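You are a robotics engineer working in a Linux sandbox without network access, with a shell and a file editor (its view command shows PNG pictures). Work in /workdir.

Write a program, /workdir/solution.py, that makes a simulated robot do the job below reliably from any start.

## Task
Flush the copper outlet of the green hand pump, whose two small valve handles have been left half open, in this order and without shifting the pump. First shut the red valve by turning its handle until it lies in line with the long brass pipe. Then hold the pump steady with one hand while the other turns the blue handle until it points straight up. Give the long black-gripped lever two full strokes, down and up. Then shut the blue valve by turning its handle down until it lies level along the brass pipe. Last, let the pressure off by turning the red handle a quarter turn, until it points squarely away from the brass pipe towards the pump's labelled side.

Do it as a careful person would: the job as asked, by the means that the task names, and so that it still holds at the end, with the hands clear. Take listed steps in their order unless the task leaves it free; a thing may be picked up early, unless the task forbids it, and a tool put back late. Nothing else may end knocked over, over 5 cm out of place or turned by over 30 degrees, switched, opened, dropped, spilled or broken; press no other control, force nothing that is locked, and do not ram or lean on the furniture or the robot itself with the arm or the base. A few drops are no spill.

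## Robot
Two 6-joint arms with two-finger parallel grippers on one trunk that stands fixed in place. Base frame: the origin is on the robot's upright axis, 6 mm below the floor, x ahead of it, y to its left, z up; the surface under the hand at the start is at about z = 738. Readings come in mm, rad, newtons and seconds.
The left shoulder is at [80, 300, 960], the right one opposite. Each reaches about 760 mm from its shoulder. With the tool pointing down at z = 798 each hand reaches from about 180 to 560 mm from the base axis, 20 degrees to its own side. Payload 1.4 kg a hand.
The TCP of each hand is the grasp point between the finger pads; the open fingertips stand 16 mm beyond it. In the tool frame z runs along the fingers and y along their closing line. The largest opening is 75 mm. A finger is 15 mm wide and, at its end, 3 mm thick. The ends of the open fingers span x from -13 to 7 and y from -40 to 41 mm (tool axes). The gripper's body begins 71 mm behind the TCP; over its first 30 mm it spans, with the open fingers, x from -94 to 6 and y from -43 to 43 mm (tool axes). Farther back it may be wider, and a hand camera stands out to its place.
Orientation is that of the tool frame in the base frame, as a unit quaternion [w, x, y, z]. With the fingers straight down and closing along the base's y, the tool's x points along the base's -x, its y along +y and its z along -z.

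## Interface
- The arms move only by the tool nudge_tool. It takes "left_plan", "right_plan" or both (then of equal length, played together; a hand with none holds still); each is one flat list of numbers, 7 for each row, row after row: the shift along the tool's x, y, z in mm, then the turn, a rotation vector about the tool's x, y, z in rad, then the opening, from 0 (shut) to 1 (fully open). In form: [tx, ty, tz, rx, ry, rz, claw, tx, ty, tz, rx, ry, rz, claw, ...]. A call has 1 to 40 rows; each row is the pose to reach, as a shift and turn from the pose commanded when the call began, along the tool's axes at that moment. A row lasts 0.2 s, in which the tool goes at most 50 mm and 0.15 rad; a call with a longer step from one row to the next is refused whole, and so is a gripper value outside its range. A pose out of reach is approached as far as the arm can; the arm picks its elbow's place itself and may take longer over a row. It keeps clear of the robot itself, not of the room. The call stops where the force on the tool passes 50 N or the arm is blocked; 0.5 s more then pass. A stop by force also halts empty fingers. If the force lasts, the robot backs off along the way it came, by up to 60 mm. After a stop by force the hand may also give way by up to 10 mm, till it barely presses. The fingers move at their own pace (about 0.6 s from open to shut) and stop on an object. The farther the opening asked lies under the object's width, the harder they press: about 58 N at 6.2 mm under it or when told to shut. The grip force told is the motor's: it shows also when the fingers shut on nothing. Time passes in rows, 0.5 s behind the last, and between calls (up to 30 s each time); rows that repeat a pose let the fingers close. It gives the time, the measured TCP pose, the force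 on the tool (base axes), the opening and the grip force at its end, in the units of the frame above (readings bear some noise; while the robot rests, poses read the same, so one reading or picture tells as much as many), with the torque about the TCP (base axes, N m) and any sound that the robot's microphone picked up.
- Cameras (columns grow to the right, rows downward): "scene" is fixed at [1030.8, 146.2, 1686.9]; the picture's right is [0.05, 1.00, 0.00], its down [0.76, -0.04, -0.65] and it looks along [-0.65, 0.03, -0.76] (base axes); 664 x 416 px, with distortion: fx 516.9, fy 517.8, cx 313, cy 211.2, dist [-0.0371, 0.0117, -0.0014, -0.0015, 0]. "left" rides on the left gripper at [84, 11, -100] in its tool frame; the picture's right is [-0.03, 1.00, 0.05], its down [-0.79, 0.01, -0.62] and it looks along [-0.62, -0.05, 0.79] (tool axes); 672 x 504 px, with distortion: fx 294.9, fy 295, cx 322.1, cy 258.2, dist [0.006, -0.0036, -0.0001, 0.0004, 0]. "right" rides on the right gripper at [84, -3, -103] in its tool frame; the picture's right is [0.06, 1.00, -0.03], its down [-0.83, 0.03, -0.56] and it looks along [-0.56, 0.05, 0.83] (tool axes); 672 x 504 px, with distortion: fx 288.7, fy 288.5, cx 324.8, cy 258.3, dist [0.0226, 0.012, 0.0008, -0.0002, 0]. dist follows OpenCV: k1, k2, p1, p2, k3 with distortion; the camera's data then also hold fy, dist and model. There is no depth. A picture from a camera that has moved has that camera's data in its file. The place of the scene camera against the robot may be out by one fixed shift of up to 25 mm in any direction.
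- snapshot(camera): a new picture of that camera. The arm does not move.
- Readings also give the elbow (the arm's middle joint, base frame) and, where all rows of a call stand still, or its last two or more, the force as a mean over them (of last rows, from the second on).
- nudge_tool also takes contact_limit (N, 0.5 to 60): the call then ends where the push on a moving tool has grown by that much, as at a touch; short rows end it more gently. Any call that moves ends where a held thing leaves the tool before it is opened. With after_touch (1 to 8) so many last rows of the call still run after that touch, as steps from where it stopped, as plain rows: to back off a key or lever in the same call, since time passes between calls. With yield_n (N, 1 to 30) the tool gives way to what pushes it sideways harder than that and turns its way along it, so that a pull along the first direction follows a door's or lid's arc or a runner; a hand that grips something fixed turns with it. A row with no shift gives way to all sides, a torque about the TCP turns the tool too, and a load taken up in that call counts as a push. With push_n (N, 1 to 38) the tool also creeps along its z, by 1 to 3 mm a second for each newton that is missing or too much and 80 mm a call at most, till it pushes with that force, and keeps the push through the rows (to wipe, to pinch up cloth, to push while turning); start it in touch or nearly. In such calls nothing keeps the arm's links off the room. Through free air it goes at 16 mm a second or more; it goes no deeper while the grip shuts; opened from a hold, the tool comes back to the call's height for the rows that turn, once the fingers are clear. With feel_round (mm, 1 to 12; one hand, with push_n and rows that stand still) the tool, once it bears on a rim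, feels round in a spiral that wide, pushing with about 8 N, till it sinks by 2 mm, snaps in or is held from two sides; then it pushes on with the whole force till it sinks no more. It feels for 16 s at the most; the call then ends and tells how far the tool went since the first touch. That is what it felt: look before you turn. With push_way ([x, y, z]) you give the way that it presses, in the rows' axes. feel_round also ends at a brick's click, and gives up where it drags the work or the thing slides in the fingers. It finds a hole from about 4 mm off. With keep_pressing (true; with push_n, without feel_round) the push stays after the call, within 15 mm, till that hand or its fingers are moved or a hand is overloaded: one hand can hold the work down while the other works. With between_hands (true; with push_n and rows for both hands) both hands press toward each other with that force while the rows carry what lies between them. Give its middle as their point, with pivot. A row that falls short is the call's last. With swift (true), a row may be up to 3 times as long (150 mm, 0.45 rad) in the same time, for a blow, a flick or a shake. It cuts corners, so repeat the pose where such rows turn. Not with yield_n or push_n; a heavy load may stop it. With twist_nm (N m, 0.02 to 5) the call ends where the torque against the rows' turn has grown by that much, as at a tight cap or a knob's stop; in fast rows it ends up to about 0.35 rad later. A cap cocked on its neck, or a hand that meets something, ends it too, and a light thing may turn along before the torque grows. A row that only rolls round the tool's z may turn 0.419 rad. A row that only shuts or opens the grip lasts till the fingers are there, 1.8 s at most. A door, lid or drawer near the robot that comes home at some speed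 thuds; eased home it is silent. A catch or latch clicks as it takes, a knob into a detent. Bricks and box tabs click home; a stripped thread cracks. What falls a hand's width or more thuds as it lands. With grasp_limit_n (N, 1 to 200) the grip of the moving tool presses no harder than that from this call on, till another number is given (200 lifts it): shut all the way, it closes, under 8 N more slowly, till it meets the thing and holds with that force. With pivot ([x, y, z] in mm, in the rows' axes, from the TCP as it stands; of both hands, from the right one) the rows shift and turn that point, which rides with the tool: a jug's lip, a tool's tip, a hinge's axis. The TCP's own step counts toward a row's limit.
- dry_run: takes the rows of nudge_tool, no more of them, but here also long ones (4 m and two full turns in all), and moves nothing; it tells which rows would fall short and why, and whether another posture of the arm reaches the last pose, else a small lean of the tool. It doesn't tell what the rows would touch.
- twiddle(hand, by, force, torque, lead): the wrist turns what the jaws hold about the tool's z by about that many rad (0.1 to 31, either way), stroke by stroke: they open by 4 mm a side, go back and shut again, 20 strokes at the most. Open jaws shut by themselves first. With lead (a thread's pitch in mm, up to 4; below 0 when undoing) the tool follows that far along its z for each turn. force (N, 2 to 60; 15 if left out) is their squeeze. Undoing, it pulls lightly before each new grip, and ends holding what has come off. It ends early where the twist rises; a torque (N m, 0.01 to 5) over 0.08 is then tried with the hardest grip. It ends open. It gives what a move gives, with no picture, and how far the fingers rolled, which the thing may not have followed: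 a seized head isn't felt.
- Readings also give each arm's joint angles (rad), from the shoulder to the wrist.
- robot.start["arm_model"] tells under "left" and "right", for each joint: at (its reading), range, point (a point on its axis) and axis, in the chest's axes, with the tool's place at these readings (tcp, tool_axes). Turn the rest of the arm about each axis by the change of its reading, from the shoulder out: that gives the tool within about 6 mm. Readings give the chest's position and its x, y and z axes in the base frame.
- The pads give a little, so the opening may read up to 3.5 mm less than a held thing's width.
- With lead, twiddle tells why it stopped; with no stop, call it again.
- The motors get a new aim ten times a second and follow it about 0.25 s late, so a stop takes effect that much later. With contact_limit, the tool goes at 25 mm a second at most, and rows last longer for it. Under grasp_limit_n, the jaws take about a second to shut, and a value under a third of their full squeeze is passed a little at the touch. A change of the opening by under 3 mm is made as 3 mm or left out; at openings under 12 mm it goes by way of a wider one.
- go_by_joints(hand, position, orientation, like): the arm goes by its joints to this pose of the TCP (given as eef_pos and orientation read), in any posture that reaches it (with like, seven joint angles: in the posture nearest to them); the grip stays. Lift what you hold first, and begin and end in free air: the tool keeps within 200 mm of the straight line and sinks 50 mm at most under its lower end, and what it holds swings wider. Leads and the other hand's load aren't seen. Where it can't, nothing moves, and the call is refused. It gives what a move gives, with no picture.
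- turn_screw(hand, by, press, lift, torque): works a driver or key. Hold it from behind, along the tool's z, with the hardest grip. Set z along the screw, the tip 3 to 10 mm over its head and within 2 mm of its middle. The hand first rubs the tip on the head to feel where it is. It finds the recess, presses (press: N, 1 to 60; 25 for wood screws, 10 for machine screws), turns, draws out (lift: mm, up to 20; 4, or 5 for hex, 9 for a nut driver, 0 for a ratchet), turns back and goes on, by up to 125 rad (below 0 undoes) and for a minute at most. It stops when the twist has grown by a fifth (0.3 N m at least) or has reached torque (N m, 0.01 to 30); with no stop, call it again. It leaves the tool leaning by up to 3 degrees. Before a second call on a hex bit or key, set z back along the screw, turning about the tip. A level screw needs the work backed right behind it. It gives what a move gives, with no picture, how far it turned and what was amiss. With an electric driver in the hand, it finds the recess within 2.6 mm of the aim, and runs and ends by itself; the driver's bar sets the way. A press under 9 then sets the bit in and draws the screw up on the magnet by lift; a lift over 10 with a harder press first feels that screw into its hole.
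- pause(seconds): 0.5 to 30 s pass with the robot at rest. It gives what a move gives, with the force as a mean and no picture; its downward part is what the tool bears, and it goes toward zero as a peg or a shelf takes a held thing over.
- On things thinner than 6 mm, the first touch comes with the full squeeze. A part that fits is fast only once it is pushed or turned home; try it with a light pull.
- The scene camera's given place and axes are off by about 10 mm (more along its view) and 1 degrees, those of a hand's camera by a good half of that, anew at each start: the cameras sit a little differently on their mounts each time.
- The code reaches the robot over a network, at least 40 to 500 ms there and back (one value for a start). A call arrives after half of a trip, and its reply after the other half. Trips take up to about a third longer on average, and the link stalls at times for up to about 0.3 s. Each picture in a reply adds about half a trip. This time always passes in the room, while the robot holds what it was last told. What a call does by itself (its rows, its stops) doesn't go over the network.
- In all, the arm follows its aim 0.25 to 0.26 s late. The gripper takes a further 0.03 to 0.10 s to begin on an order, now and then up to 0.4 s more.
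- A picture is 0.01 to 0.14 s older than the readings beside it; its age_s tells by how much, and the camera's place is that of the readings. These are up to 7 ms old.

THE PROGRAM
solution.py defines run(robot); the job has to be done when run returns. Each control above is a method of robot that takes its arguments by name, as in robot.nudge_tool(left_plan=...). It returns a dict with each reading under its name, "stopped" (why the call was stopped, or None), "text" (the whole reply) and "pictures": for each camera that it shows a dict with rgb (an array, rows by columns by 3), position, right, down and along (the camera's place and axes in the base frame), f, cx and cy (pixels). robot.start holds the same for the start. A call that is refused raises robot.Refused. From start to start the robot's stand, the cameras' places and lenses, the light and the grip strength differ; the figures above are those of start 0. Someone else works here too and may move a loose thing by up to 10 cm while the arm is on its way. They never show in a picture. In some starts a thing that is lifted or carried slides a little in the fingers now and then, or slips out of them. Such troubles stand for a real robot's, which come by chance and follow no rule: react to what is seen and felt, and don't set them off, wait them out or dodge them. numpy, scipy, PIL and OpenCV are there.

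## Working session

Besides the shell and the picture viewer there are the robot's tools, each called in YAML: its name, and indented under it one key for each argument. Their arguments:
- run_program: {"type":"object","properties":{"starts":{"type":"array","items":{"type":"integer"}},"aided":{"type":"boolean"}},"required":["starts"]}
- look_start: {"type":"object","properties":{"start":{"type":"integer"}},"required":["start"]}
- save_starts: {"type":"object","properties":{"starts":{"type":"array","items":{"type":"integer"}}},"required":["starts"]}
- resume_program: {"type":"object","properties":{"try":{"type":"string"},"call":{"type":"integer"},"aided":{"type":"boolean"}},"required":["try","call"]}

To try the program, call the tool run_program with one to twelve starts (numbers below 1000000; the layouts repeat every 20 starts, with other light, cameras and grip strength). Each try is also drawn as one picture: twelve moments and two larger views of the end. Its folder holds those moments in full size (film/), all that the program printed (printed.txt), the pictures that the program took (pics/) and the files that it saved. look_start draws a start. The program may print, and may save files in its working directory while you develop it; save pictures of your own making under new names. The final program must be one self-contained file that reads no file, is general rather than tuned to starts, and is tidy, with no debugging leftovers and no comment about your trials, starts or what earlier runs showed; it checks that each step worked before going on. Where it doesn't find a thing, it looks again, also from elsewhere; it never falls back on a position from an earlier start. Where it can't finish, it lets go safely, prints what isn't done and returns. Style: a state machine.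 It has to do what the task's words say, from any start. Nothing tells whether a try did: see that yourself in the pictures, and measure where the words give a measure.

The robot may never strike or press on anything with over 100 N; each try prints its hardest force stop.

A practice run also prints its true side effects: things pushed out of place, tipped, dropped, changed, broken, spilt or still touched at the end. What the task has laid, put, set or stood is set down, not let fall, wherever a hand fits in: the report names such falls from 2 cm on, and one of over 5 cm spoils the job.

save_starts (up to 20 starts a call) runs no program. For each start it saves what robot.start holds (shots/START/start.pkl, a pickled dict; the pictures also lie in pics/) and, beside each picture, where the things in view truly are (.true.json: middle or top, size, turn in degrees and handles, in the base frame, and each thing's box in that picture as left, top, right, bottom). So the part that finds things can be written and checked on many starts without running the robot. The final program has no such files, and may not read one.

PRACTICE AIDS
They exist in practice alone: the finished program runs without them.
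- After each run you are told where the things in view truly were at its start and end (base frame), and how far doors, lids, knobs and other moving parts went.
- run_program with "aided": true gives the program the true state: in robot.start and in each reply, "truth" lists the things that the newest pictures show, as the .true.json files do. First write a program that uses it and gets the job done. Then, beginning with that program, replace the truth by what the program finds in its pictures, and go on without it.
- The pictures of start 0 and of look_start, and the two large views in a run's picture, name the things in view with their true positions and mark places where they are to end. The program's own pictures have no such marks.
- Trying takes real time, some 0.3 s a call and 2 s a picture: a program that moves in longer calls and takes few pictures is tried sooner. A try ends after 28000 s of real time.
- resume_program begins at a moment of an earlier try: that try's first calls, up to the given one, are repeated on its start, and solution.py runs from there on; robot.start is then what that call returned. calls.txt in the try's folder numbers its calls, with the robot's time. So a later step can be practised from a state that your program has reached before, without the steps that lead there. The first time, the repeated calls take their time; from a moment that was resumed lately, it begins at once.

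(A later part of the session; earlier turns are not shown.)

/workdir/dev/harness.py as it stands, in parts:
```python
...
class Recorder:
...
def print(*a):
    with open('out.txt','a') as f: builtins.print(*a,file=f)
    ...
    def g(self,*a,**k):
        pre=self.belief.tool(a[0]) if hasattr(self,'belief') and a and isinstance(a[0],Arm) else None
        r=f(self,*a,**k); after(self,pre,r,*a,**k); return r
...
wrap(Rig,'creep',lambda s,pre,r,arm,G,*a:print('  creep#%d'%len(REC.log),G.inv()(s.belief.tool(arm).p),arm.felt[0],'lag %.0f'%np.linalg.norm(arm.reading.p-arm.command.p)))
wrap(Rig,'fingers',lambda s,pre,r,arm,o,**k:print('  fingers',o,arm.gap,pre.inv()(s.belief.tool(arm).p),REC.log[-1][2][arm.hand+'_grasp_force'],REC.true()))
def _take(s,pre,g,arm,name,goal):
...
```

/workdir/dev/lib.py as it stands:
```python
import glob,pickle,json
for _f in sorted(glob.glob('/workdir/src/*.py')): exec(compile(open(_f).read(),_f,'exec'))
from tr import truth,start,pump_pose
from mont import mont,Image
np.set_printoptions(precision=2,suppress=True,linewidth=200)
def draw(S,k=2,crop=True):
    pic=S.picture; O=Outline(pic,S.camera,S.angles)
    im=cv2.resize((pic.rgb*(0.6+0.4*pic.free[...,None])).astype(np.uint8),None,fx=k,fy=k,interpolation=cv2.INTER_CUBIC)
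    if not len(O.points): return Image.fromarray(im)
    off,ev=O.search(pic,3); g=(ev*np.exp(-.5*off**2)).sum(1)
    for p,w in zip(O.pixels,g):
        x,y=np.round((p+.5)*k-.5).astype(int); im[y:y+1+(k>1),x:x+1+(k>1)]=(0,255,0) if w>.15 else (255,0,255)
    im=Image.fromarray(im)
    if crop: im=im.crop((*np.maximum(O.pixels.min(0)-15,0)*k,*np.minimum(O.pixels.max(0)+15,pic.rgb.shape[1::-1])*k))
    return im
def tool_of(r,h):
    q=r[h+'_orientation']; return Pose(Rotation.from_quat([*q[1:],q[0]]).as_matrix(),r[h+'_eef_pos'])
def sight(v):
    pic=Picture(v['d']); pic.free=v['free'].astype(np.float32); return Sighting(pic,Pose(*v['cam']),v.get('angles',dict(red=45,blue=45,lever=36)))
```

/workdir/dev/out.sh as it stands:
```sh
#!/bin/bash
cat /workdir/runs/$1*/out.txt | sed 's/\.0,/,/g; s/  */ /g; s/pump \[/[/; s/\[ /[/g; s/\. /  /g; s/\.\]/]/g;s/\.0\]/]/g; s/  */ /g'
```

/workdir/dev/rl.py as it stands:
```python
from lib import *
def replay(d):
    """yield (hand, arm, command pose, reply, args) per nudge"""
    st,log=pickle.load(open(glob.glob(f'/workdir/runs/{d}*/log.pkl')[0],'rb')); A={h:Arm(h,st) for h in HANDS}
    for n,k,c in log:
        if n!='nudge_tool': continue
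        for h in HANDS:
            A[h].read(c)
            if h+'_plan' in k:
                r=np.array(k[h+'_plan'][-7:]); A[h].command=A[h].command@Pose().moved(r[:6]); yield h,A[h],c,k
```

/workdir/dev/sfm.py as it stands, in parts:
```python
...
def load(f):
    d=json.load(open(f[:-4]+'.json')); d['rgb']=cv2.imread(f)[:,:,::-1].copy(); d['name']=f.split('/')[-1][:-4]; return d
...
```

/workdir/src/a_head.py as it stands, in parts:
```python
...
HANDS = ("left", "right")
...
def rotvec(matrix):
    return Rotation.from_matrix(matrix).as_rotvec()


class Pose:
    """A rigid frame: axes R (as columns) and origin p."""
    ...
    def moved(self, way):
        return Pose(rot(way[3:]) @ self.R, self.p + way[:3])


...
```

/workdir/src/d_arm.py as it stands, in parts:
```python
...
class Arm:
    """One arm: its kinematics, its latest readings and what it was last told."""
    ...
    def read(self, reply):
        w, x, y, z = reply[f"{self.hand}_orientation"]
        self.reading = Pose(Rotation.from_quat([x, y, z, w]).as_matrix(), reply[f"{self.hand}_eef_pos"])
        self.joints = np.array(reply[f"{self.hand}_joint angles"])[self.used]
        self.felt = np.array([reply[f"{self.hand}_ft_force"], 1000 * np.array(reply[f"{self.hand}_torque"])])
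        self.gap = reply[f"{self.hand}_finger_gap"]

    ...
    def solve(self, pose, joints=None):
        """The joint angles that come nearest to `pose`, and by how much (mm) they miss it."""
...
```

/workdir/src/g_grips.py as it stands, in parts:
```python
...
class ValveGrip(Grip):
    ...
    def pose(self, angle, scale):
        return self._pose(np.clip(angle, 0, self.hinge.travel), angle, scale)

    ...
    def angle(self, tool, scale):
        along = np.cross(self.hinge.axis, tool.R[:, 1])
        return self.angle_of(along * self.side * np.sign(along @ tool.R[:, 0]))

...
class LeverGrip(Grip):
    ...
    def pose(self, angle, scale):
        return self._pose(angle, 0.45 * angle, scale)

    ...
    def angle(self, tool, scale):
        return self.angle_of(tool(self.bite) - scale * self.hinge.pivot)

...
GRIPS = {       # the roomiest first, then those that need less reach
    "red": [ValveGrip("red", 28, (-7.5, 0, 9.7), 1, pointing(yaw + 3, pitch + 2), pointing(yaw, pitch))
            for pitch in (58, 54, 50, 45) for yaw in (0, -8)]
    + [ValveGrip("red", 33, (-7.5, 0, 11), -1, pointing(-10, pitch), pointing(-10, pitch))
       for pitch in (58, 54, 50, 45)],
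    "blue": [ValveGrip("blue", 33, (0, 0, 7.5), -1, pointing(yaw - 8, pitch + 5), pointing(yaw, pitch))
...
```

```bash
cd /workdir && dev/out.sh 014_start1 | awk '/take lever/{c++} {L[NR]=$0} /take lever/&&c==1{s=NR} END{for(i=s-6;i<s+29;i++)print L[i]}' | cut -c1-110;  dev/out.sh 014_start4 | awk '/take lever/{c++} {L[NR]=$0} /take lever/&&c==1{s=NR} END{for(i=s-6;i<s+32;i++)print L[i]}' | cut -c1-110
```

```text
 measure lever 36.0 TRUE r 4 b 90 l 36 [658, 31, 922] -89.0
look#119 left 0.40 278 [-0.7 0 -3.3] s 1.025
look#121 left 0.54 194 [-1.4 -1.4 -1.3] s 1.025
look#123 left 0.49 123 [-0.6 -1.2 -0.5] s 1.024
 creep#130 [0 1.9 0.3] [-7.6 3.3 -1.9] lag 17
 fingers 45 44.8 [-0 -1.4 -0.2] 0.9 TRUE r 4 b 90 l 36 [658, 31, 922] -89.0
take lever 9
 > 31.4 34.8 u 0.00 [7.2 -1 -1.8] 44.8 [-2 4 -1] tq 0.05 r 4 b 90 l 35 [658, 31, 922] -89.0
 > 30.3 29.0 u -0.45 [7.9 0.3 -4.8] 44.8 [-7 4 -2] tq 0.13 r 4 b 90 l 29 [658, 31, 922] -89.0
 > 24.5 25.1 u -0.28 [8.7 0.5 -4.4] 41.1 [-10 5 -2] tq 0.10 r 4 b 90 l 25 [658, 31, 922] -89.0
 > 20.6 20.9 u -0.35 [9.4 0.6 -3.6] 41.1 [-10 6 -2] tq 0.10 r 4 b 90 l 21 [658, 31, 922] -89.0
 > 16.4 17.1 u -0.39 [8.9 1.1 -3.4] 37.0 [-7 3 -0] tq 0.11 r 4 b 90 l 17 [658, 31, 922] -89.0
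 > 12.6 12.7 u -0.48 [7.8 1.3 -2.5] 37.4 [-9 5 -1] tq 0.09 r 4 b 90 l 12 [658, 31, 922] -89.0
 > 8.2 8.9 u -0.49 [6.8 1.6 -2 ] 33.3 [-14 7 0] tq 0.05 r 4 b 90 l 8 [658, 31, 922] -89.0
 > 4.4 4.6 u -0.59 [5 2.1 -2.5] 33.3 [-3 3 1] tq 0.09 r 4 b 90 l 4 [658, 31, 922] -89.0
 > 0.1 0.2 u -0.62 [4.3 2.3 -2.3] 33.3 [-8 4 1] tq 0.11 r 4 b 90 l 0 [658, 31, 922] -89.0
 > -2.0 0.1 u -0.63 [4.1 2.1 -2 ] 33.3 [2 -1 4] tq 0.05 r 4 b 90 l 0 [658, 31, 922] -89.0
 > -2.1 -0.1 u -0.91 [2.5 1.2 -0.6] 33.7 [5 -3 5] tq 0.02 r 4 b 90 l 0 [658, 31, 922] -89.0
turned lever 0.0 True
 > 4.4 0.2 u -0.62 [3.7 1.2 -0.4] 33.3 [10 -4 2] tq 0.00 r 4 b 90 l 0 [658, 31, 922] -89.0
 > 4.7 4.9 u -0.08 [3.5 0.5 0.3] 33.3 [8 -4 2] tq -0.03 r 4 b 90 l 4 [658, 31, 922] -89.0
 > 9.4 9.0 u -0.10 [4 0.5 0 ] 33.3 [11 -5 2] tq -0.06 r 4 b 90 l 8 [658, 31, 922] -89.0
 > 13.5 12.8 u -0.06 [4.4 0.8 -1.2] 37.4 [-1 1 -0] tq 0.05 r 4 b 90 l 12 [658, 31, 922] -89.0
 > 17.3 17.0 u 0.04 [5.8 0.4 -1.1] 37.4 [9 -4 2] tq -0.07 r 4 b 90 l 16 [658, 31, 922] -89.0
 > 21.5 21.7 u 0.08 [7.4 -0.1 -1.3] 41.4 [14 -7 3] tq -0.04 r 4 b 90 l 22 [658, 31, 922] -89.0
 > 26.2 25.5 u 0.05 [7.7 -0.5 -1.5] 41.4 [9 -5 2] tq -0.08 r 4 b 90 l 25 [658, 31, 922] -89.0
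 > 30.0 29.7 u 0.14 [8.7 -1 -1.7] 45.5 [2 0 -0] tq -0.07 r 4 b 90 l 30 [658, 31, 922] -89.0
 > 34.2 34.3 u 0.19 [9.7 -2 -0.9] 45.5 [5 -2 2] tq -0.04 r 4 b 90 l 34 [658, 31, 922] -89.0
 > 36.5 36.3 u 0.17 [9.2 -2 -1.4] 45.5 [9 -4 2] tq -0.05 r 4 b 90 l 36 [658, 31, 922] -89.0
 > 38.6 37.6 u 0.20 [9.8 -2.1 -2.3] 45.5 [11 -6 2] tq -0.01 r 4 b 90 l 36 [658, 31, 922] -89.0
 > 39.8 38.3 u 0.33 [9.9 -2.3 -2.1] 45.5 [4 -3 -2] tq -0.02 r 4 b 90 l 36 [658, 31, 922] -89.0
turned lever 36.0 True
 > 33.8 36.6 u 0.19 [15.2 -2.8 -4.8] 45.5 [-2 2 -1] tq 0.03 r 4 b 90 l 36 [658, 31, 922] -89.0
Could not give the lever two strokes: the fingers are not on the lever handle.
 fingers 50 50.3 [2.1 0.1 -0.1] 0.1 TRUE r 4 b 90 l 36 [658, 31, 922] -89.0
 measure lever 36.0 TRUE r 0 b 90 l 36 [624, -2, 918] -93.0
look#86 left 0.56 311 [-0.6 0 -1.9] s 1.025
look#88 left 0.52 171 [-0 -0.5 -1.7] s 1.024
look#90 left 0.50 120 [-1 -0.7 -0.8] s 1.024
 creep#97 [0.2 -0 -0.9] [-7.3 3.3 -1.6] lag 15
 fingers 45 45.0 [-0.1 0.7 -0.1] 0.4 TRUE r 0 b 90 l 36 [624, -2, 918] -93.0
take lever 3
 > 31.4 34.5 u 0.00 [5.5 -1.2 -0 ] 45.0 [-1 2 0] tq 0.09 r 0 b 90 l 35 [624, -2, 918] -93.0
 > 30.0 30.8 u -0.40 [6.7 -0.6 -1.8] 41.1 [-2 2 1] tq 0.06 r 0 b 90 l 31 [624, -2, 918] -93.0
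 > 26.3 25.4 u -0.50 [7.3 0.2 -3.1] 41.1 [-4 3 0] tq 0.12 r 0 b 90 l 26 [624, -2, 918] -93.0
 > 20.9 20.9 u -0.38 [8 0.9 -3.5] 41.1 [-7 5 -1] tq 0.14 r 0 b 90 l 21 [624, -2, 918] -93.0
 > 16.4 17.2 u -0.39 [8.7 1.3 -3.5] 37.2 [0 0 1] tq 0.06 r 0 b 90 l 17 [624, -2, 918] -93.0
 > 12.7 13.1 u -0.49 [8.9 2.1 -3.6] 37.2 [-9 6 -0] tq 0.05 r 0 b 90 l 13 [624, -2, 918] -93.0
 > 8.6 8.9 u -0.55 [9.1 2.5 -3 ] 33.3 [-1 1 1] tq 0.09 r 0 b 90 l 8 [624, -2, 918] -93.0
 > 4.4 4.5 u -0.59 [8.4 2.9 -2.7] 33.6 [-8 5 -0] tq 0.08 r 0 b 90 l 4 [624, -2, 918] -93.0
 > 0.0 0.6 u -0.60 [7.4 3.2 -2.3] 33.6 [-12 8 -0] tq 0.08 r 0 b 90 l 0 [624, -2, 918] -93.0
 > -1.6 0.7 u -0.68 [6.7 3 -2.2] 33.6 [-3 2 3] tq 0.03 r 0 b 90 l 0 [624, -2, 918] -93.0
 > -1.6 0.6 u -0.97 [7.5 3.2 -2.2] 33.6 [3 -1 6] tq 0.01 r 0 b 90 l 0 [624, -2, 918] -93.0
turned lever 0.0 True
 > 5.1 0.8 u -0.60 [7.8 2.1 -0.7] 33.6 [14 -8 4] tq 0.02 r 0 b 90 l 0 [624, -2, 918] -93.0
 > 5.3 5.1 u -0.04 [8.7 1.1 0.2] 33.3 [-8 6 -2] tq 0.07 r 0 b 90 l 4 [624, -2, 918] -93.0
 > 9.6 9.5 u -0.01 [8.8 0.3 0.6] 33.3 [0 0 0] tq -0.05 r 0 b 90 l 9 [624, -2, 918] -93.0
 > 14.0 13.4 u 0.00 [8.8 -0.4 0.9] 37.5 [2 -2 2] tq -0.04 r 0 b 90 l 13 [624, -2, 918] -93.0
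 > 17.9 18.7 u 0.07 [7 -1.1 1.7] 37.5 [12 -7 3] tq -0.10 r 0 b 90 l 18 [624, -2, 918] -93.0
 > 23.2 22.3 u -0.02 [7.5 -1.5 1.8] 41.7 [8 -4 2] tq -0.09 r 0 b 90 l 22 [624, -2, 918] -93.0
 > 26.8 26.7 u 0.09 [7.4 -1.9 2.1] 41.4 [7 -5 1] tq -0.05 r 0 b 90 l 27 [624, -2, 918] -93.0
 > 31.2 30.1 u 0.10 [7.2 -2 1.7] 44.7 [12 -7 2] tq -0.08 r 0 b 90 l 30 [624, -2, 918] -93.0
 > 34.6 34.2 u 0.25 [6.1 -2.5 3.2] 44.7 [8 -3 1] tq -0.04 r 0 b 90 l 34 [624, -2, 918] -93.0
 > 36.4 36.9 u 0.30 [8.4 -3 2.2] 44.4 [7 -4 1] tq -0.07 r 0 b 90 l 36 [624, -2, 918] -93.0
 > 39.1 37.5 u 0.24 [8.7 -2.9 1.2] 44.7 [9 -5 2] tq -0.03 r 0 b 90 l 36 [624, -2, 918] -93.0
 > 39.8 37.8 u 0.45 [8.1 -2.8 1.3] 44.7 [9 -5 -0] tq -0.05 r 0 b 90 l 36 [624, -2, 918] -93.0
 > 40.1 37.9 u 0.71 [7.6 -2.8 1.4] 44.7 [-2 -1 -3] tq 0.00 r 0 b 90 l 36 [624, -2, 918] -93.0
 > 40.1 38.3 u 0.99 [7.6 -2.8 1.6] 45.0 [3 -4 -4] tq 0.12 r 0 b 90 l 36 [624, -2, 918] -93.0
turned lever 36.0 True
 > 33.8 36.2 u 0.25 [11.5 -3.1 -0.3] 44.4 [-11 6 -3] tq 0.04 r 0 b 90 l 36 [624, -2, 918] -93.0
 > 31.7 35.4 u -0.06 [12.3 -3 -1 ] 44.7 [-2 2 2] tq 0.08 r 0 b 90 l 36 [624, -2, 918] -93.0
 > 30.9 29.7 u -0.55 [10.7 -0.5 -4.7] 44.7 [-0 2 1] tq 0.10 r 0 b 90 l 30 [624, -2, 918] -93.0
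 > 25.2 24.9 u -0.39 [11.2 0.5 -5.2] 40.8 [-6 4 -0] tq 0.10 r 0 b 90 l 24 [624, -2, 918] -93.0
```

View /workdir/runs/014_start1/film.png

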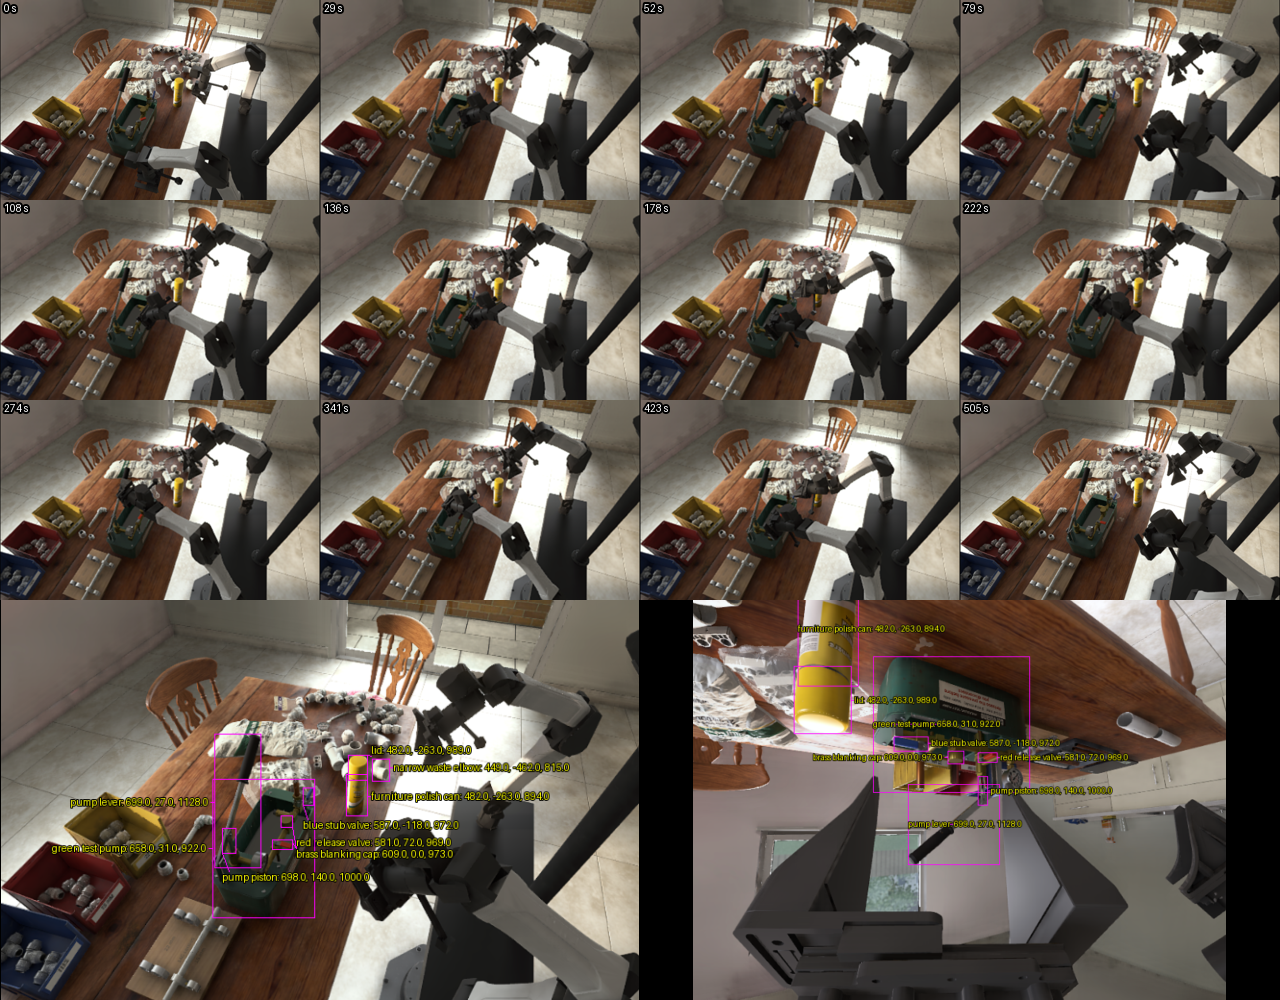

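```bash
cd /workdir/dev && export OMP_NUM_THREADS=1 && cat > f2.py <<'E'
from rl import *
import sys
np.set_printoptions(precision=0,suppress=True,linewidth=200)
d,hand=sys.argv[1:3]; lo,hi=map(int,sys.argv[3:5]); n=0
for h,A,c,k in replay(d):
    n+=1
    if h==hand and lo<=n<hi and (len(k[h+'_plan'])>7*3 or len(sys.argv)>5):
        qc=A.solve(A.command,A.joints)[0]
        t=[l for l in c['text'].splitlines() if not l.startswith(('left_','right_','time','chest'))]
        print(n,len(k[h+'_plan'])//7,A.command.p-A.reading.p,(qc-A.joints)*1e3,np.degrees(A.joints),' '.join(t)[:150])
E
python f2.py 014_start4 left 0 400
```

```text
1 12 [ 1. -1.  4.] [ 5. -4. -8. -5.  5.  3.] [ 19. -22.  96.  67.  86.  -5.] left joints allow a turn about the tool's z of: [2.094, -2.269]
3 9 [ 1. -1. -2.] [  1.  12. -14.  12.   5.   6.] [ 36.  20.  63.  60. 106.  21.] left joints allow a turn about the tool's z of: [2.443, -1.745]
5 24 [-1. -1.  6.] [  1. -13.  -0.  -1.  -7.  -4.] [ 41.  25.  74.  47. 106. -96.] left joints allow a turn about the tool's z of: [0.349, -3.84]
6 4 [ 2.  0. -6.] [-4. 14. -1. -4. -6. -3.] [ 40.  28.  74.  43. 106. -97.] left joints allow a turn about the tool's z of: [0.349, -3.84]
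14 5 [-11.  11. -35.] [-11.  36.  15.  49. -32. 104.] [ 39.  37.  69.  40. 106. -95.] left joints allow a turn about the tool's z of: [0.349, -3.665]
15 4 [-28.  22. -66.] [-18.  65.  43. 107. -62. 120.] [ 39.  38.  67.  41. 106. -92.] left joints allow a turn about the tool's z of: [0.524, -3.665]
16 4 [-46.  33. -95.] [-22. 101.  56. 175. -88. 141.] [ 39.  39.  66.  42. 106. -89.] left joints allow a turn about the tool's z of: [0.524, -3.491]
31 11 [-1.  2. -7.] [ -4.   2.   8.   1. -10.  34.] [ 39.  51.  42.  52. 111. -53.] left joints allow a turn about the tool's z of: [1.047, -2.967]
33 7 [-2.  1.  7.] [ -3.  20. -72.  57.  -2.  58.] [ 42.  41.  49.  56. 113. -56.] left joints allow a turn about the tool's z of: [1.047, -3.142]
34 12 [-0.  1.  5.] [-12.  -5. -13.  14. -16.  66.] [ 36.  22.  63.  59. 108.  18.] left joints allow a turn about the tool's z of: [2.443, -1.745]
35 6 [-5.  3. -1.] [  5. -17.  18.  10.  32.  64.] [ 27.   2. 110.   1. 109.   6.] left joints allow a turn about the tool's z of: [2.094, -1.92]
36 4 [-1.  1. -3.] [ 3.  3. -2. 13. 28. 63.] [ 25.   8. 107.  -1. 108.   5.] left joints allow a turn about the tool's z of: [2.094, -1.92]
70 6 [-8.  3. -3.] [  8. -22.  22.  23.  32.  63.] [ 25.   6. 107.  -0. 107.   2.] left joints allow a turn about the tool's z of: [2.094, -1.92]
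71 5 [-1. -4. -3.] [ -2.  11. -10.  14.  -9.  69.] [ 36.  21.  62.  59. 107.  17.] left joints allow a turn about the tool's z of: [2.443, -1.745]
72 22 [ 3.  3. -6.] [ 12.   4.  20. -15.  55.  60.] [ 28.   4. 109. -17.  94. 106.] left joints allow a turn about the tool's z of: [3.84, -0.175]
73 4 [ 7.  7. -2.] [ 1.  7. -1. -0. 49. 55.] [ 28.  17.  96. -18.  94. 107.] left joints allow a turn about the tool's z of: [3.84, -0.175]
74 4 [ 7.  9. -4.] [-7.  7.  2.  4. 36. 48.] [ 28.  26.  86. -17.  94. 107.] left joints allow a turn about the tool's z of: [3.84, -0.175]
94 5 [ -4.  11. -19.] [-4. -6. 25. 60. 19. 52.] [ 31.  54.  47.  18.  97. 102.] left joints allow a turn about the tool's z of: [0.698, -0.175]
95 4 [ 2.  8. -2.] [-6. -6.  8. 23. 17. 59.] [ 31.  53.  48.  17.  97. 102.] left joints allow a turn about the tool's z of: [0.698, -0.175]
108 7 [ 5.  8. -0.] [-4. -4.  8.  3. 39. 45.] [ 27.  39.  67. -10.  94. 107.] left joints allow a turn about the tool's z of: [3.84, -0.175]
110 4 [  2.   2. -32.] [ 2. 20. 17. 45. 21. 40.] [ 28.  40.  66.  -6.  94. 106.] left joints allow a turn about the tool's z of: [3.84, -0.175]
121 7 [ -3.  13. -23.] [-8.  3. 12. 80. 24. 55.] [ 31.  54.  48.  17.  97. 102.] left joints allow a turn about the tool's z of: [0.698, -0.175]
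122 4 [ 3.  9. -0.] [ -7. -10.   6.  27.  23.  59.] [ 31.  53.  48.  17.  97. 102.] left joints allow a turn about the tool's z of: [0.698, -0.175]
135 6 [5. 9. 0.] [-6. -4. 11. -7. 28. 40.] [ 26.  39.  68. -14.  92. 106.] left joints allow a turn about the tool's z of: [3.84, -0.175]
137 6 [-1.  7.  7.] [ -0. -22.  26. -24.  32.  40.] [ 27.  23.  90. -20.  90. 104.] left joints allow a turn about the tool's z of: [3.84, -0.175]
138 15 [-1. -3. -3.] [ -0.  18. -22.  23.   0.  62.] [ 36.  20.  63.  59. 107.  18.] left joints allow a turn about the tool's z of: [2.443, -1.745]
139 6 [-5.  3. -1.] [  6. -16.  14.  10.  36.  68.] [ 27.   3. 110.   2. 110.   6.] left joints allow a turn about the tool's z of: [2.094, -1.92]
140 4 [-1.  1. -2.] [ 3.  4. -3. 11. 28. 58.] [ 25.   8. 107.  -1. 109.   6.] left joints allow a turn about the tool's z of: [2.094, -1.92]
182 6 [-8.  2. -4.] [ 11. -18.  17.  25.  38.  60.] [ 25.   6. 107.  -1. 107.   2.] left joints allow a turn about the tool's z of: [2.094, -1.92]
183 5 [-0. -4. -2.] [ -4.  16. -24.  23. -17.  66.] [ 36.  20.  63.  59. 108.  17.] left joints allow a turn about the tool's z of: [2.443, -1.745]
184 19 [ 3.  1. -3.] [ -8.  20. -24.  23. -23.  69.] [ 34.  39.  44.  69. 107. 111.] left joints allow a turn about the tool's z of: [0.349, 0.0]
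185 4 [ 4.  2. -6.] [-10.  17.  -8.   8. -23.  59.] [ 32.  41.  48.  62. 107. 111.] left joints allow a turn about the tool's z of: [0.524, 0.0]
192 6 [-21.   6. -35.] [  4.  33.  20.  67. -12. -70.] [ 31.  45.  49.  57. 105. 108.] left joints allow a turn about the tool's z of: [0.524, -0.175]
193 5 [-39.  17. -65.] [  9.  72.  30. 138.  -2. -88.] [ 30.  45.  50.  56. 104. 103.] left joints allow a turn about the tool's z of: [0.698, -0.349]
194 4 [-59.  28. -90.] [  12.  102.   55.  196.    5. -110.] [ 30.  45.  50.  57. 103.  99.] left joints allow a turn about the tool's z of: [0.698, -0.349]
204 4 [-45.  18. -75.] [ 21. 105.  47. 146.   2. -66.] [ 30.  45.  47.  57. 101.  31.] left joints allow a turn about the tool's z of: [2.443, -1.571]
207 9 [-2. -1. -5.] [ 2. 10. -4.  9. -8. -4.] [ 31.  45.  47.  57. 104.  20.] left joints allow a turn about the tool's z of: [2.269, -1.745]
209 7 [-2. -0.  8.] [ -4.  -6. -25.  24. -11.  58.] [ 34.  39.  44.  66. 106.  15.] left joints allow a turn about the tool's z of: [2.269, -1.745]
211 11 [-11.  -5.  -5.] [ 23. -37.  46. -10.   5.  83.] [ 17. -20.  93.  68.  86. -10.] left joints allow a turn about the tool's z of: [1.92, -2.443]
```

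```bash
cd /workdir/dev && export OMP_NUM_THREADS=1 && sed -i "s/' '.join(t)\[:150\]/A.gap,' '.join(l for l in t if 'joints allow' not in l)[:150]/" f2.py && python f2.py 014_start4 left 26 35 1; python f2.py 014_start4 left 203 212 1; python f2.py 014_start1 left 28 130 | awk 'NR%2'
```

```text
26 1 [-37.  43. -89.] [-56.  85.  72. 156. -95. 177.] [ 39.  50.  46.  51. 111. -57.] 17.4 
27 1 [-37.  44. -90.] [-58.  92.  57. 173. -97. 181.] [ 39.  50.  46.  50. 111. -55.] 17.4 
28 1 [-38.  44. -89.] [-57.  91.  54. 178. -97. 183.] [ 39.  50.  45.  50. 111. -53.] 17.7 
29 1 [-38.  43. -89.] [-57.  84.  70. 166. -91. 197.] [ 39.  51.  43.  52. 111. -51.] 18.0 
30 1 [-38.  44. -88.] [-59.  91.  54. 173. -88. 235.] [ 39.  51.  43.  52. 111. -51.] 18.0 
31 11 [-1.  2. -7.] [ -4.   2.   8.   1. -10.  34.] [ 39.  51.  42.  52. 111. -53.] 17.4 
32 3 [-1.  3. -6.] [ -8.   2.   6.  -2. -10.  74.] [ 39.  51.  43.  52. 111. -55.] 27.6 left hand out of reach, approached as far as the arm can: row 1 (row 1: the arm can't take that pose from this posture; short by 0.0 mm and 0.07 rad)
33 7 [-2.  1.  7.] [ -3.  20. -72.  57.  -2.  58.] [ 42.  41.  49.  56. 113. -56.] 27.6 
34 12 [-0.  1.  5.] [-12.  -5. -13.  14. -16.  66.] [ 36.  22.  63.  59. 108.  18.] 75.0 
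203 3 [-48.  20. -75.] [ 23.  96.  59. 148.  14. -76.] [ 30.  45.  47.  58. 100.  41.] 17.1 
204 4 [-45.  18. -75.] [ 21. 105.  47. 146.   2. -66.] [ 30.  45.  47.  57. 101.  31.] 16.2 
205 3 [-43.  14. -75.] [ 16. 105.  51. 133. -23. -45.] [ 31.  45.  47.  58. 102.  22.] 14.4 
206 2 [-42.  16. -75.] [ 10. 110.  42. 134. -48. -94.] [ 31.  45.  46.  58. 103.  19.] 15.0 
207 9 [-2. -1. -5.] [ 2. 10. -4.  9. -8. -4.] [ 31.  45.  47.  57. 104.  20.] 15.0 
208 3 [-2. -4. -4.] [ 2. 10. -4.  8. -6. 56.] [ 31.  45.  47.  57. 104.  16.] 27.9 
209 7 [-2. -0.  8.] [ -4.  -6. -25.  24. -11.  58.] [ 34.  39.  44.  66. 106.  15.] 27.9 
210 3 [-1. -2.  4.] [-1. -6. -3.  3.  1. 71.] [ 36.  21.  62.  60. 107.  17.] 74.7 
211 11 [-11.  -5.  -5.] [ 23. -37.  46. -10.   5.  83.] [ 17. -20.  93.  68.  86. -10.] 74.7 
31 15 [-2.  3. -7.] [ -6.   5.   5.  26. -15.  73.] [ 29.  37.  73.  29. 113. 109.] 15.9 
34 14 [ 1. -1. -1.] [-12.  45. -82.  67. -27.  55.] [ 32.  25.  57.  61. 109.  16.] 74.7 
37 10 [ 2. -2.  0.] [ -13.   56. -103.   80.  -22.   66.] [ 32.  25.  58.  61. 109.  15.] 74.7 
40 4 [6. 0. 0.] [-10.  24. -40.  31. -17.  66.] [ 29.  28.  78.  32. 108.  98.] 35.5 
49 5 [-33.  32. -82.] [-15.  84.  27. 195.  18. 108.] [ 27.  36.  72.  29. 108. 102.] 14.8 
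57 14 [-1.  3. -7.] [ -5.  20. -39.  71.  -4.  45.] [ 28.  36.  75.  25. 111. 105.] 14.4 
60 13 [ 3. -2.  1.] [ -10.   56. -101.   74.  -20.   51.] [ 32.  25.  58.  61. 109.  16.] 75.1 
62 4 [ 1.  0. -2.] [  2.  14. -26.  37.  23.  69.] [ 22.  12. 103.  -1. 110.   3.] 75.1 
97 5 [ 4. -1. -4.] [-19.  53. -83.  62. -35.  63.] [ 33.  25.  57.  61. 110.  15.] 74.7 
99 4 [10.  9. -3.] [-11.  18. -31.  41.  30.  64.] [ 25.  21.  92. -17.  96. 104.] 74.7 
110 4 [  3.   1. -26.] [ -2.  28. -11.  64.   1.  50.] [ 25.  46.  56.  -3.  97. 102.] 44.8 
121 4 [-0.  3. -7.] [ -1.  11. -24.  59.   8.  63.] [27. 57. 44. 12. 99. 97.] 33.3 
```

```bash
cd /workdir/dev && export OMP_NUM_THREADS=1 && cat > f3.py <<'E'
from rl import *
import sys
np.set_printoptions(precision=0,suppress=True,linewidth=200)
for d in sys.argv[1:]:
  for dd in sorted(glob.glob(f'/workdir/runs/{d}*')):
    n=0; dd=dd.split('/')[-1]+'/'
    st,log=pickle.load(open(f'/workdir/runs/{dd}log.pkl','rb')); A={h:Arm(h,st) for h in HANDS}
    for nm,k,c in log:
        if nm!='nudge_tool': continue
        n+=1; h='left' if 'left_plan' in k else 'right'; a=A[h]; a.read(c); a.command=a.command@Pose().moved(np.array(k[h+'_plan'][-7:-1]))
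        t=[l for l in c['text'].splitlines() if not l.startswith(('left_','right_','time','chest')) and 'joints allow' not in l]
        if t: print(dd,n,len(k[h+'_plan'])//7,np.degrees(a.solve(a.command,a.joints)[0]),' '.join(t)[:260])
print(np.degrees(a.limits).T)
E
python f3.py 010 013 014; python f2.py 014_start4 left 12 27 1
```

```text
010_start0/ 89 2 [ 9. 49. 72. 16. 87. 98.] heard: thud
010_start0/ 116 2 [ 9. 49. 73. 16. 87. 98.] heard: thud
010_start1/ 92 2 [27. 61. 41. 23. 99. 99.] heard: thud
010_start1/ 120 3 [27. 60. 42. 21. 99. 99.] heard: thud
010_start2/ 83 2 [ 15.  58.  62.  15.  89. 102.] heard: thud
010_start2/ 116 2 [ 15.  58.  62.  16.  89. 102.] heard: thud
014_start1/ 32 3 [ 29.  37.  73.  30. 112. 113.] left hand out of reach, approached as far as the arm can: row 1 (row 1: the arm can't take that pose from this posture; short by 0.0 mm and 0.07 rad)
014_start1/ 117 2 [ 27.  61.  41.  22. 100.  99.] heard: thud
014_start1/ 159 2 [ 27.  60.  42.  21. 100.  99.] heard: thud
014_start10/ 88 1 [ 24.  41.  60.  34.  98. 109.] heard: thud
014_start10/ 114 2 [ 24.  41.  60.  34.  98. 109.] heard: thud
014_start4/ 32 3 [ 38.  51.  43.  52. 111. -51.] left hand out of reach, approached as far as the arm can: row 1 (row 1: the arm can't take that pose from this posture; short by 0.0 mm and 0.07 rad)
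014_start4/ 91 2 [ 30.  57.  45.  26.  98. 104.] heard: thud
014_start4/ 117 2 [ 30.  57.  45.  27.  98. 104.] heard: thud
[[-148.  -88.    2.  -88.    2. -118.]
 [ 173.  118.  175.   88.  178.  118.]]
12 1 [ 3. -1. -2.] [ -3.   9.  -7. -10.  -4.  -2.] [ 38.  35.  72.  38. 105. -98.] 36.0 
13 3 [ 3. -1. -1.] [ -2.   9.  -7. -10.  -2.  -0.] [ 38.  35.  72.  38. 105. -98.] 15.6 
14 5 [-11.  11. -35.] [-11.  36.  15.  49. -32. 104.] [ 39.  37.  69.  40. 106. -95.] 15.6 
15 4 [-28.  22. -66.] [-18.  65.  43. 107. -62. 120.] [ 39.  38.  67.  41. 106. -92.] 15.6 
16 4 [-46.  33. -95.] [-22. 101.  56. 175. -88. 141.] [ 39.  39.  66.  42. 106. -89.] 15.9 
17 2 [-45.  35. -94.] [-28.  99.  55. 176. -95. 144.] [ 39.  40.  64.  42. 107. -85.] 15.9 
18 2 [-44.  36. -93.] [-32.  95.  61. 170. -96. 145.] [ 39.  41.  62.  44. 108. -81.] 15.9 
19 2 [-42.  37. -93.] [ -39.   90.   65.  164. -107.  148.] [ 39.  43.  59.  45. 109. -77.] 15.9 
20 2 [-41.  38. -92.] [ -42.   90.   67.  158. -105.  153.] [ 39.  44.  56.  46. 109. -74.] 16.2 
21 2 [-39.  39. -92.] [ -47.   93.   62.  159. -105.  160.] [ 39.  45.  54.  47. 110. -70.] 16.5 
22 2 [-37.  40. -91.] [ -51.   97.   52.  165. -105.  167.] [ 39.  46.  52.  48. 110. -67.] 16.5 
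23 2 [-36.  41. -91.] [ -55.   97.   54.  159. -102.  171.] [ 39.  48.  49.  50. 110. -63.] 16.8 
24 1 [-36.  42. -90.] [ -56.   94.   58.  159. -100.  171.] [ 39.  48.  48.  50. 110. -61.] 17.1 
25 1 [-36.  43. -90.] [-56.  89.  67. 157. -97. 172.] [ 39.  49.  47.  50. 111. -59.] 17.1 
26 1 [-37.  43. -89.] [-56.  85.  72. 156. -95. 177.] [ 39.  50.  46.  51. 111. -57.] 17.4 
```

```bash
cd /workdir && dev/out.sh 014_start4 | sed -n 11,31p | cut -c1-70; dev/out.sh 014_start10 | sed -n 11,27p | cut -c1-70;  dev/out.sh 014_start10 | tail -24 | cut -c1-70
```

```text
 fingers 0 15.6 [0.2 -0.3 -0 ] 59.6 TRUE r 45 b 45 l 36 [624, -2, 918]
take red 9
 > 36.0 40.2 u -0.40 [-0.8 -1.3 0.4] 15.6 [-9 6 2] tq 0.81 r 42 b 45 l
 > 33.2 36.8 u -0.61 [-1.7 -3.4 1.5] 15.6 [-6 5 6] tq 0.76 r 39 b 45 l
 > 29.8 33.2 u -0.79 [-2.3 -5.5 2.1] 15.9 [-1 -1 12] tq 0.90 r 36 b 45
 > 26.2 29.3 u -0.96 [-1.5 -5.7 2 ] 15.9 [-6 2 12] tq 0.82 r 33 b 45 l
 > 22.3 24.9 u -1.11 [-0.7 -6 1.6] 15.9 [-5 -0 12] tq 0.69 r 29 b 45 l
 > 17.9 20.5 u -1.24 [-0.5 -6.3 1.2] 15.9 [-7 1 11] tq 0.84 r 25 b 45 
 > 13.5 16.1 u -1.37 [0.1 -6.6 1 ] 16.2 [-6 0 10] tq 0.82 r 22 b 45 l 
 > 9.1 11.6 u -1.50 [0.7 -6.7 0.1] 16.5 [-8 0 10] tq 0.77 r 18 b 45 l 
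 > 4.6 7.0 u -1.63 [1.1 -7.3 -0.4] 16.5 [-7 -1 10] tq 0.83 r 15 b 45 l
 > 0.0 2.1 u -1.75 [1.6 -7.6 -1.1] 16.8 [-7 -2 11] tq 0.78 r 11 b 45 l
 > -1.4 0.0 u -1.85 [1.9 -7.8 -1.1] 17.1 [-10 0 10] tq 0.76 r 10 b 45 
 > -3.5 -2.6 u -1.92 [1.9 -6.6 -0.9] 17.1 [-4 -5 13] tq 0.81 r 8 b 45 
 > -6.1 -5.4 u -1.97 [2.1 -5.8 -0.4] 17.4 [-7 -2 10] tq 0.83 r 6 b 45 
 > -8.9 -8.3 u -2.00 [2.2 -4.3 -0.2] 17.4 [0 -7 14] tq 0.85 r 4 b 45 l
 > -11.8 -11.4 u -2.04 [2.4 -3.3 0.6] 17.7 [-6 -2 10] tq 0.85 r 1 b 45
 > -14.9 -13.9 u -2.05 [2.2 -2.5 0.8] 18.0 [-7 -1 10] tq 1.01 r -0 b 4
 > -17.4 -14.2 u -2.10 [2.3 -2.3 0.7] 18.0 [-5 -1 10] tq 1.26 r -0 b 4
turned red 0.0 True
 fingers 28 27.6 [-0.9 -1.1 0.4] 0.0 TRUE r -0 b 45 l 36 [624, -2, 918
 fingers 0 16.2 [0 0.1 0.4] 54.1 TRUE r 45 b 45 l 36 [586, 83, 961] -8
take red 8
 > 38.0 42.0 u -0.40 [-0.2 -0.5 0.6] 16.2 [-5 4 2] tq 0.81 r 43 b 45 l
 > 35.0 37.9 u -0.60 [-0.6 -2 1.3] 16.5 [-4 2 7] tq 0.84 r 40 b 45 l 3
 > 30.9 33.4 u -0.74 [-0.9 -4.1 1.9] 16.5 [-2 2 12] tq 0.87 r 36 b 45 
 > 26.4 28.3 u -0.87 [-0.3 -4.6 1.7] 16.5 [-3 1 12] tq 0.82 r 31 b 45 
 > 21.3 23.7 u -0.97 [0.1 -4.6 1.6] 16.5 [-2 -1 13] tq 0.83 r 26 b 45 
 > 16.7 18.2 u -1.08 [0.5 -4.7 1.6] 16.8 [-7 2 10] tq 0.89 r 22 b 45 l
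 > 11.2 12.9 u -1.16 [0.9 -4.8 0.9] 16.8 [-2 -2 14] tq 0.78 r 17 b 45 
 > 5.9 7.1 u -1.24 [1.3 -5 1 ] 17.2 [-6 -0 11] tq 0.82 r 12 b 45 l 36 
 > 0.1 1.3 u -1.30 [1.8 -5 0.7] 17.2 [-2 -3 13] tq 0.82 r 7 b 45 l 36 
 > -2.2 -1.5 u -1.36 [2.1 -4.5 1.3] 17.2 [-6 1 10] tq 0.83 r 4 b 45 l 
 > -5.0 -4.6 u -1.40 [2 -2.9 1.9] 17.5 [-2 -1 12] tq 0.82 r 2 b 45 l 3
 > -8.1 -7.0 u -1.42 [2.2 -2.1 2.4] 17.5 [-4 -0 12] tq 0.98 r -0 b 45 
 > -10.5 -8.7 u -1.47 [2.5 -1.9 2.5] 18.2 [-4 1 11] tq 1.15 r -0 b 45 
turned red 0.0 True
 fingers 28 27.7 [-0.6 -3 -0.1] 0.1 TRUE r -0 b 45 l 36 [586, 83, 961]
 fingers 0 16.2 [0.5 0.4 1.1] 53.3 TRUE r 0 b -0 l 36 [586, 83, 961] -
take red 0
 > 7.5 3.0 u 0.40 [2.2 1.6 1.1] 16.2 [-4 1 1] tq -0.80 r 1 b -0 l 36 [
 > 10.0 6.8 u 0.63 [2.3 2.8 2.4] 16.5 [3 -2 9] tq -0.79 r 3 b -0 l 36 
 > 13.8 11.3 u 0.79 [3 4 3.8] 16.8 [-2 2 10] tq -0.78 r 7 b -0 l 36 [5
 > 18.3 16.0 u 0.91 [3.5 3.2 3.9] 16.8 [1 1 13] tq -0.93 r 11 b -0 l 3
 > 23.0 21.2 u 1.03 [4.2 2.9 4.1] 16.8 [-2 4 10] tq -0.91 r 16 b -0 l 
 > 28.2 26.7 u 1.12 [4.8 2.6 4.3] 16.8 [-1 2 11] tq -0.81 r 22 b -0 l 
 > 33.7 33.3 u 1.19 [5.6 1.9 4.4] 16.8 [-3 4 10] tq -0.91 r 29 b -0 l 
 > 40.3 39.9 u 1.21 [5.6 1.4 4.5] 16.5 [-1 2 13] tq -0.88 r 36 b -0 l 
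 > 46.9 46.0 u 1.23 [5.6 0.6 4.1] 16.8 [-1 2 13] tq -0.88 r 42 b -0 l 
 > 53.0 52.3 u 1.28 [5.3 -0.5 3.5] 17.2 [2 2 14] tq -0.84 r 47 b -0 l 
 > 59.3 59.5 u 1.31 [5.2 -1.6 2.3] 16.8 [-1 3 13] tq -0.88 r 54 b -0 l
 > 66.5 67.2 u 1.30 [4.6 -2.6 1.1] 16.8 [-1 3 13] tq -0.90 r 63 b -0 l
 > 74.2 75.7 u 1.27 [3.4 -3 -0.4] 15.8 [1 1 15] tq -0.92 r 72 b -0 l 3
 > 82.7 83.9 u 1.19 [2.6 -3.3 -1.3] 15.2 [-3 2 13] tq -0.90 r 81 b -0 
 > 90.0 91.4 u 1.13 [1.7 -3.2 -2.4] 14.9 [-4 4 12] tq -0.84 r 89 b -0 
 > 94.9 94.2 u 1.07 [1 -3.1 -2.2] 15.5 [-3 2 14] tq -1.09 r 90 b -0 l 
 > 97.7 96.7 u 1.10 [0.3 -3.6 -2.3] 16.2 [-1 0 15] tq -1.24 r 90 b -0 
turned red 90.0 True
 fingers 28 28.1 [1.5 0.3 -0.5] 0.1 TRUE r 90 b -0 l 36 [586, 83, 961]
look#232 left 0.58 576 [0.7 0.5 -0.5] s 1.066
 measure red 89.0 TRUE r 90 b -0 l 36 [586, 83, 961] -85.0
Done: the outlet is flushed, the blue valve is shut and the red valve 
```

```bash
cd /workdir/dev && export OMP_NUM_THREADS=1 && cat > f4.py <<'E'
from rl import *
import sys
np.set_printoptions(precision=1,suppress=True,linewidth=200)
d,hand,name,gi=sys.argv[1:5]; lo,hi,stp=map(int,sys.argv[5:8]); n=0; g=GRIPS[name][int(gi)]
for h,A,c,k in replay(d):
    n+=1
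    if h==hand and lo<=n<hi and (n-lo)%stp==0:
        T=Pose(*c['est'][:2]); s=c['est'][2][4]; a=g.angle(T,s); P=g.pose(a,s)
        print(n,'%.1f'%a,'F',(A.felt[0]@A.reading.R).round(),'Tq',(A.felt[1]@A.reading.R/1000).round(2).tolist(),'tilt',np.degrees(rotvec(P.R.T@T.R)),A.gap,c[h+'_grasp_force'])
E
python f4.py 014_start4 left red 9 13 31 2; python f4.py 014_start1 left red 7 13 31 3;  python f4.py 014_start4 left red 0 191 207 2; python f4.py 014_start4 right blue 0 156 178 3
```

```text
13 43.0 F [-0. -5. -2.] Tq [-0.51, 0.4, 0.1] tilt [0.1 0.2 0. ] 15.6 59.6
15 36.8 F [ 2. -3. -9.] Tq [-0.64, 0.36, 0.99] tilt [1.6 1.3 0.5] 15.6 59.3
17 29.3 F [  2.   1. -13.] Tq [-0.79, 0.35, 1.09] tilt [1.2 2.3 0.3] 15.9 59.2
19 20.5 F [  0.   1. -13.] Tq [-0.92, 0.35, 1.16] tilt [0.8 4.  0.1] 15.9 59.3
21 11.6 F [ -0.   0. -13.] Tq [-0.94, 0.45, 1.23] tilt [0.1 4.7 0. ] 16.5 58.7
23 2.1 F [ -2.   2. -13.] Tq [-0.84, 0.49, 1.38] tilt [-1.   5.3  0. ] 16.8 58.9
25 -2.6 F [ -6.   5. -12.] Tq [-0.77, 0.38, 1.38] tilt [-1.7  5.5  0.1] 17.1 58.9
27 -8.3 F [ -8.   9. -10.] Tq [-0.77, 0.3, 1.44] tilt [-2.9  5.2  0.4] 17.4 58.9
29 -13.9 F [ -1.   1. -12.] Tq [-0.73, 0.23, 1.62] tilt [-3.4  5.   0.7] 18.0 59.0
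13 44.1 F [ 1.  2. -2.] Tq [-0.05, -0.03, 0.14] tilt [ 0.2 -0.1 -0.1] 15.2 56.7
16 34.5 F [ -4.  -3. -13.] Tq [0.89, -0.18, 0.78] tilt [-1.  -0.9  0.4] 15.5 56.9
19 22.0 F [ -1.  -2. -14.] Tq [0.83, -0.13, 0.86] tilt [-0.9 -2.1  0.2] 15.9 57.6
22 8.8 F [  0.  -4. -13.] Tq [0.85, -0.2, 1.14] tilt [-0.7 -2.8  0. ] 16.6 57.1
25 -0.0 F [  4.  -7. -12.] Tq [0.78, -0.15, 1.08] tilt [ 0.1 -4.   0. ] 17.0 57.4
28 -4.8 F [  5.  -8. -12.] Tq [0.79, -0.22, 1.17] tilt [ 0.6 -4.3  0. ] 17.8 57.0
191 0.2 F [-5.  8. -4.] Tq [0.25, 0.07, -0.2] tilt [-0.1 -0.1  0. ] 15.3 59.4
193 10.8 F [-0. -8. -8.] Tq [0.32, 0.31, -1.36] tilt [-0.5  1.2  0.1] 15.9 58.5
195 21.2 F [ -2.  -3. -13.] Tq [0.46, 0.38, -1.49] tilt [-0.4  2.1  0.1] 16.5 59.6
197 32.6 F [ -4.   3. -10.] Tq [0.59, 0.53, -1.52] tilt [ 0.3  2.6 -0.1] 17.1 59.4
199 44.8 F [ -3.   3. -11.] Tq [0.45, 0.47, -1.46] tilt [ 1.2  3.4 -0.4] 17.7 58.7
201 58.7 F [ -7.  -3. -11.] Tq [0.25, 0.69, -1.38] tilt [ 2.2  3.4 -1. ] 18.0 59.1
203 75.1 F [ -5.   1. -12.] Tq [0.04, 0.75, -1.09] tilt [ 3.   3.  -1.6] 17.1 59.0
205 91.8 F [-11.  -1. -12.] Tq [-0.1, 0.87, -0.92] tilt [ 2.3  1.3 -1.4] 14.4 59.4
156 90.1 F [ 1. -3. -5.] Tq [0.05, 0.04, -0.03] tilt [-0.3  0.1 -0.1] 36.0 0.0
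159 84.3 F [1. 1. 1.] Tq [-0.63, -0.94, -1.16] tilt [-0.7  0.2 -0.2] 14.1 58.6
162 70.0 F [-1.  0.  0.] Tq [-0.52, -0.34, -1.14] tilt [-0.6  0.2 -0.1] 14.7 59.2
165 51.6 F [ 1. -0.  1.] Tq [-0.47, -0.25, -1.03] tilt [-0.5  0.6 -0.1] 15.0 59.0
168 31.4 F [ 0. -1.  2.] Tq [-0.38, 0.1, -1.14] tilt [-0.2  1.6 -0. ] 15.3 59.0
171 10.9 F [-3.  2.  1.] Tq [0.16, 0.48, -1.15] tilt [ 0.6  2.3 -0. ] 15.9 58.6
174 -3.2 F [-4.  3. -1.] Tq [0.13, 0.61, -1.25] tilt [ 1.8  2.4 -0.2] 15.9 58.8
177 -4.5 F [-2. -0.  1.] Tq [-0.03, -0.05, -0.04] tilt [ 1.3  1.8 -0.2] 27.9 0.0
```

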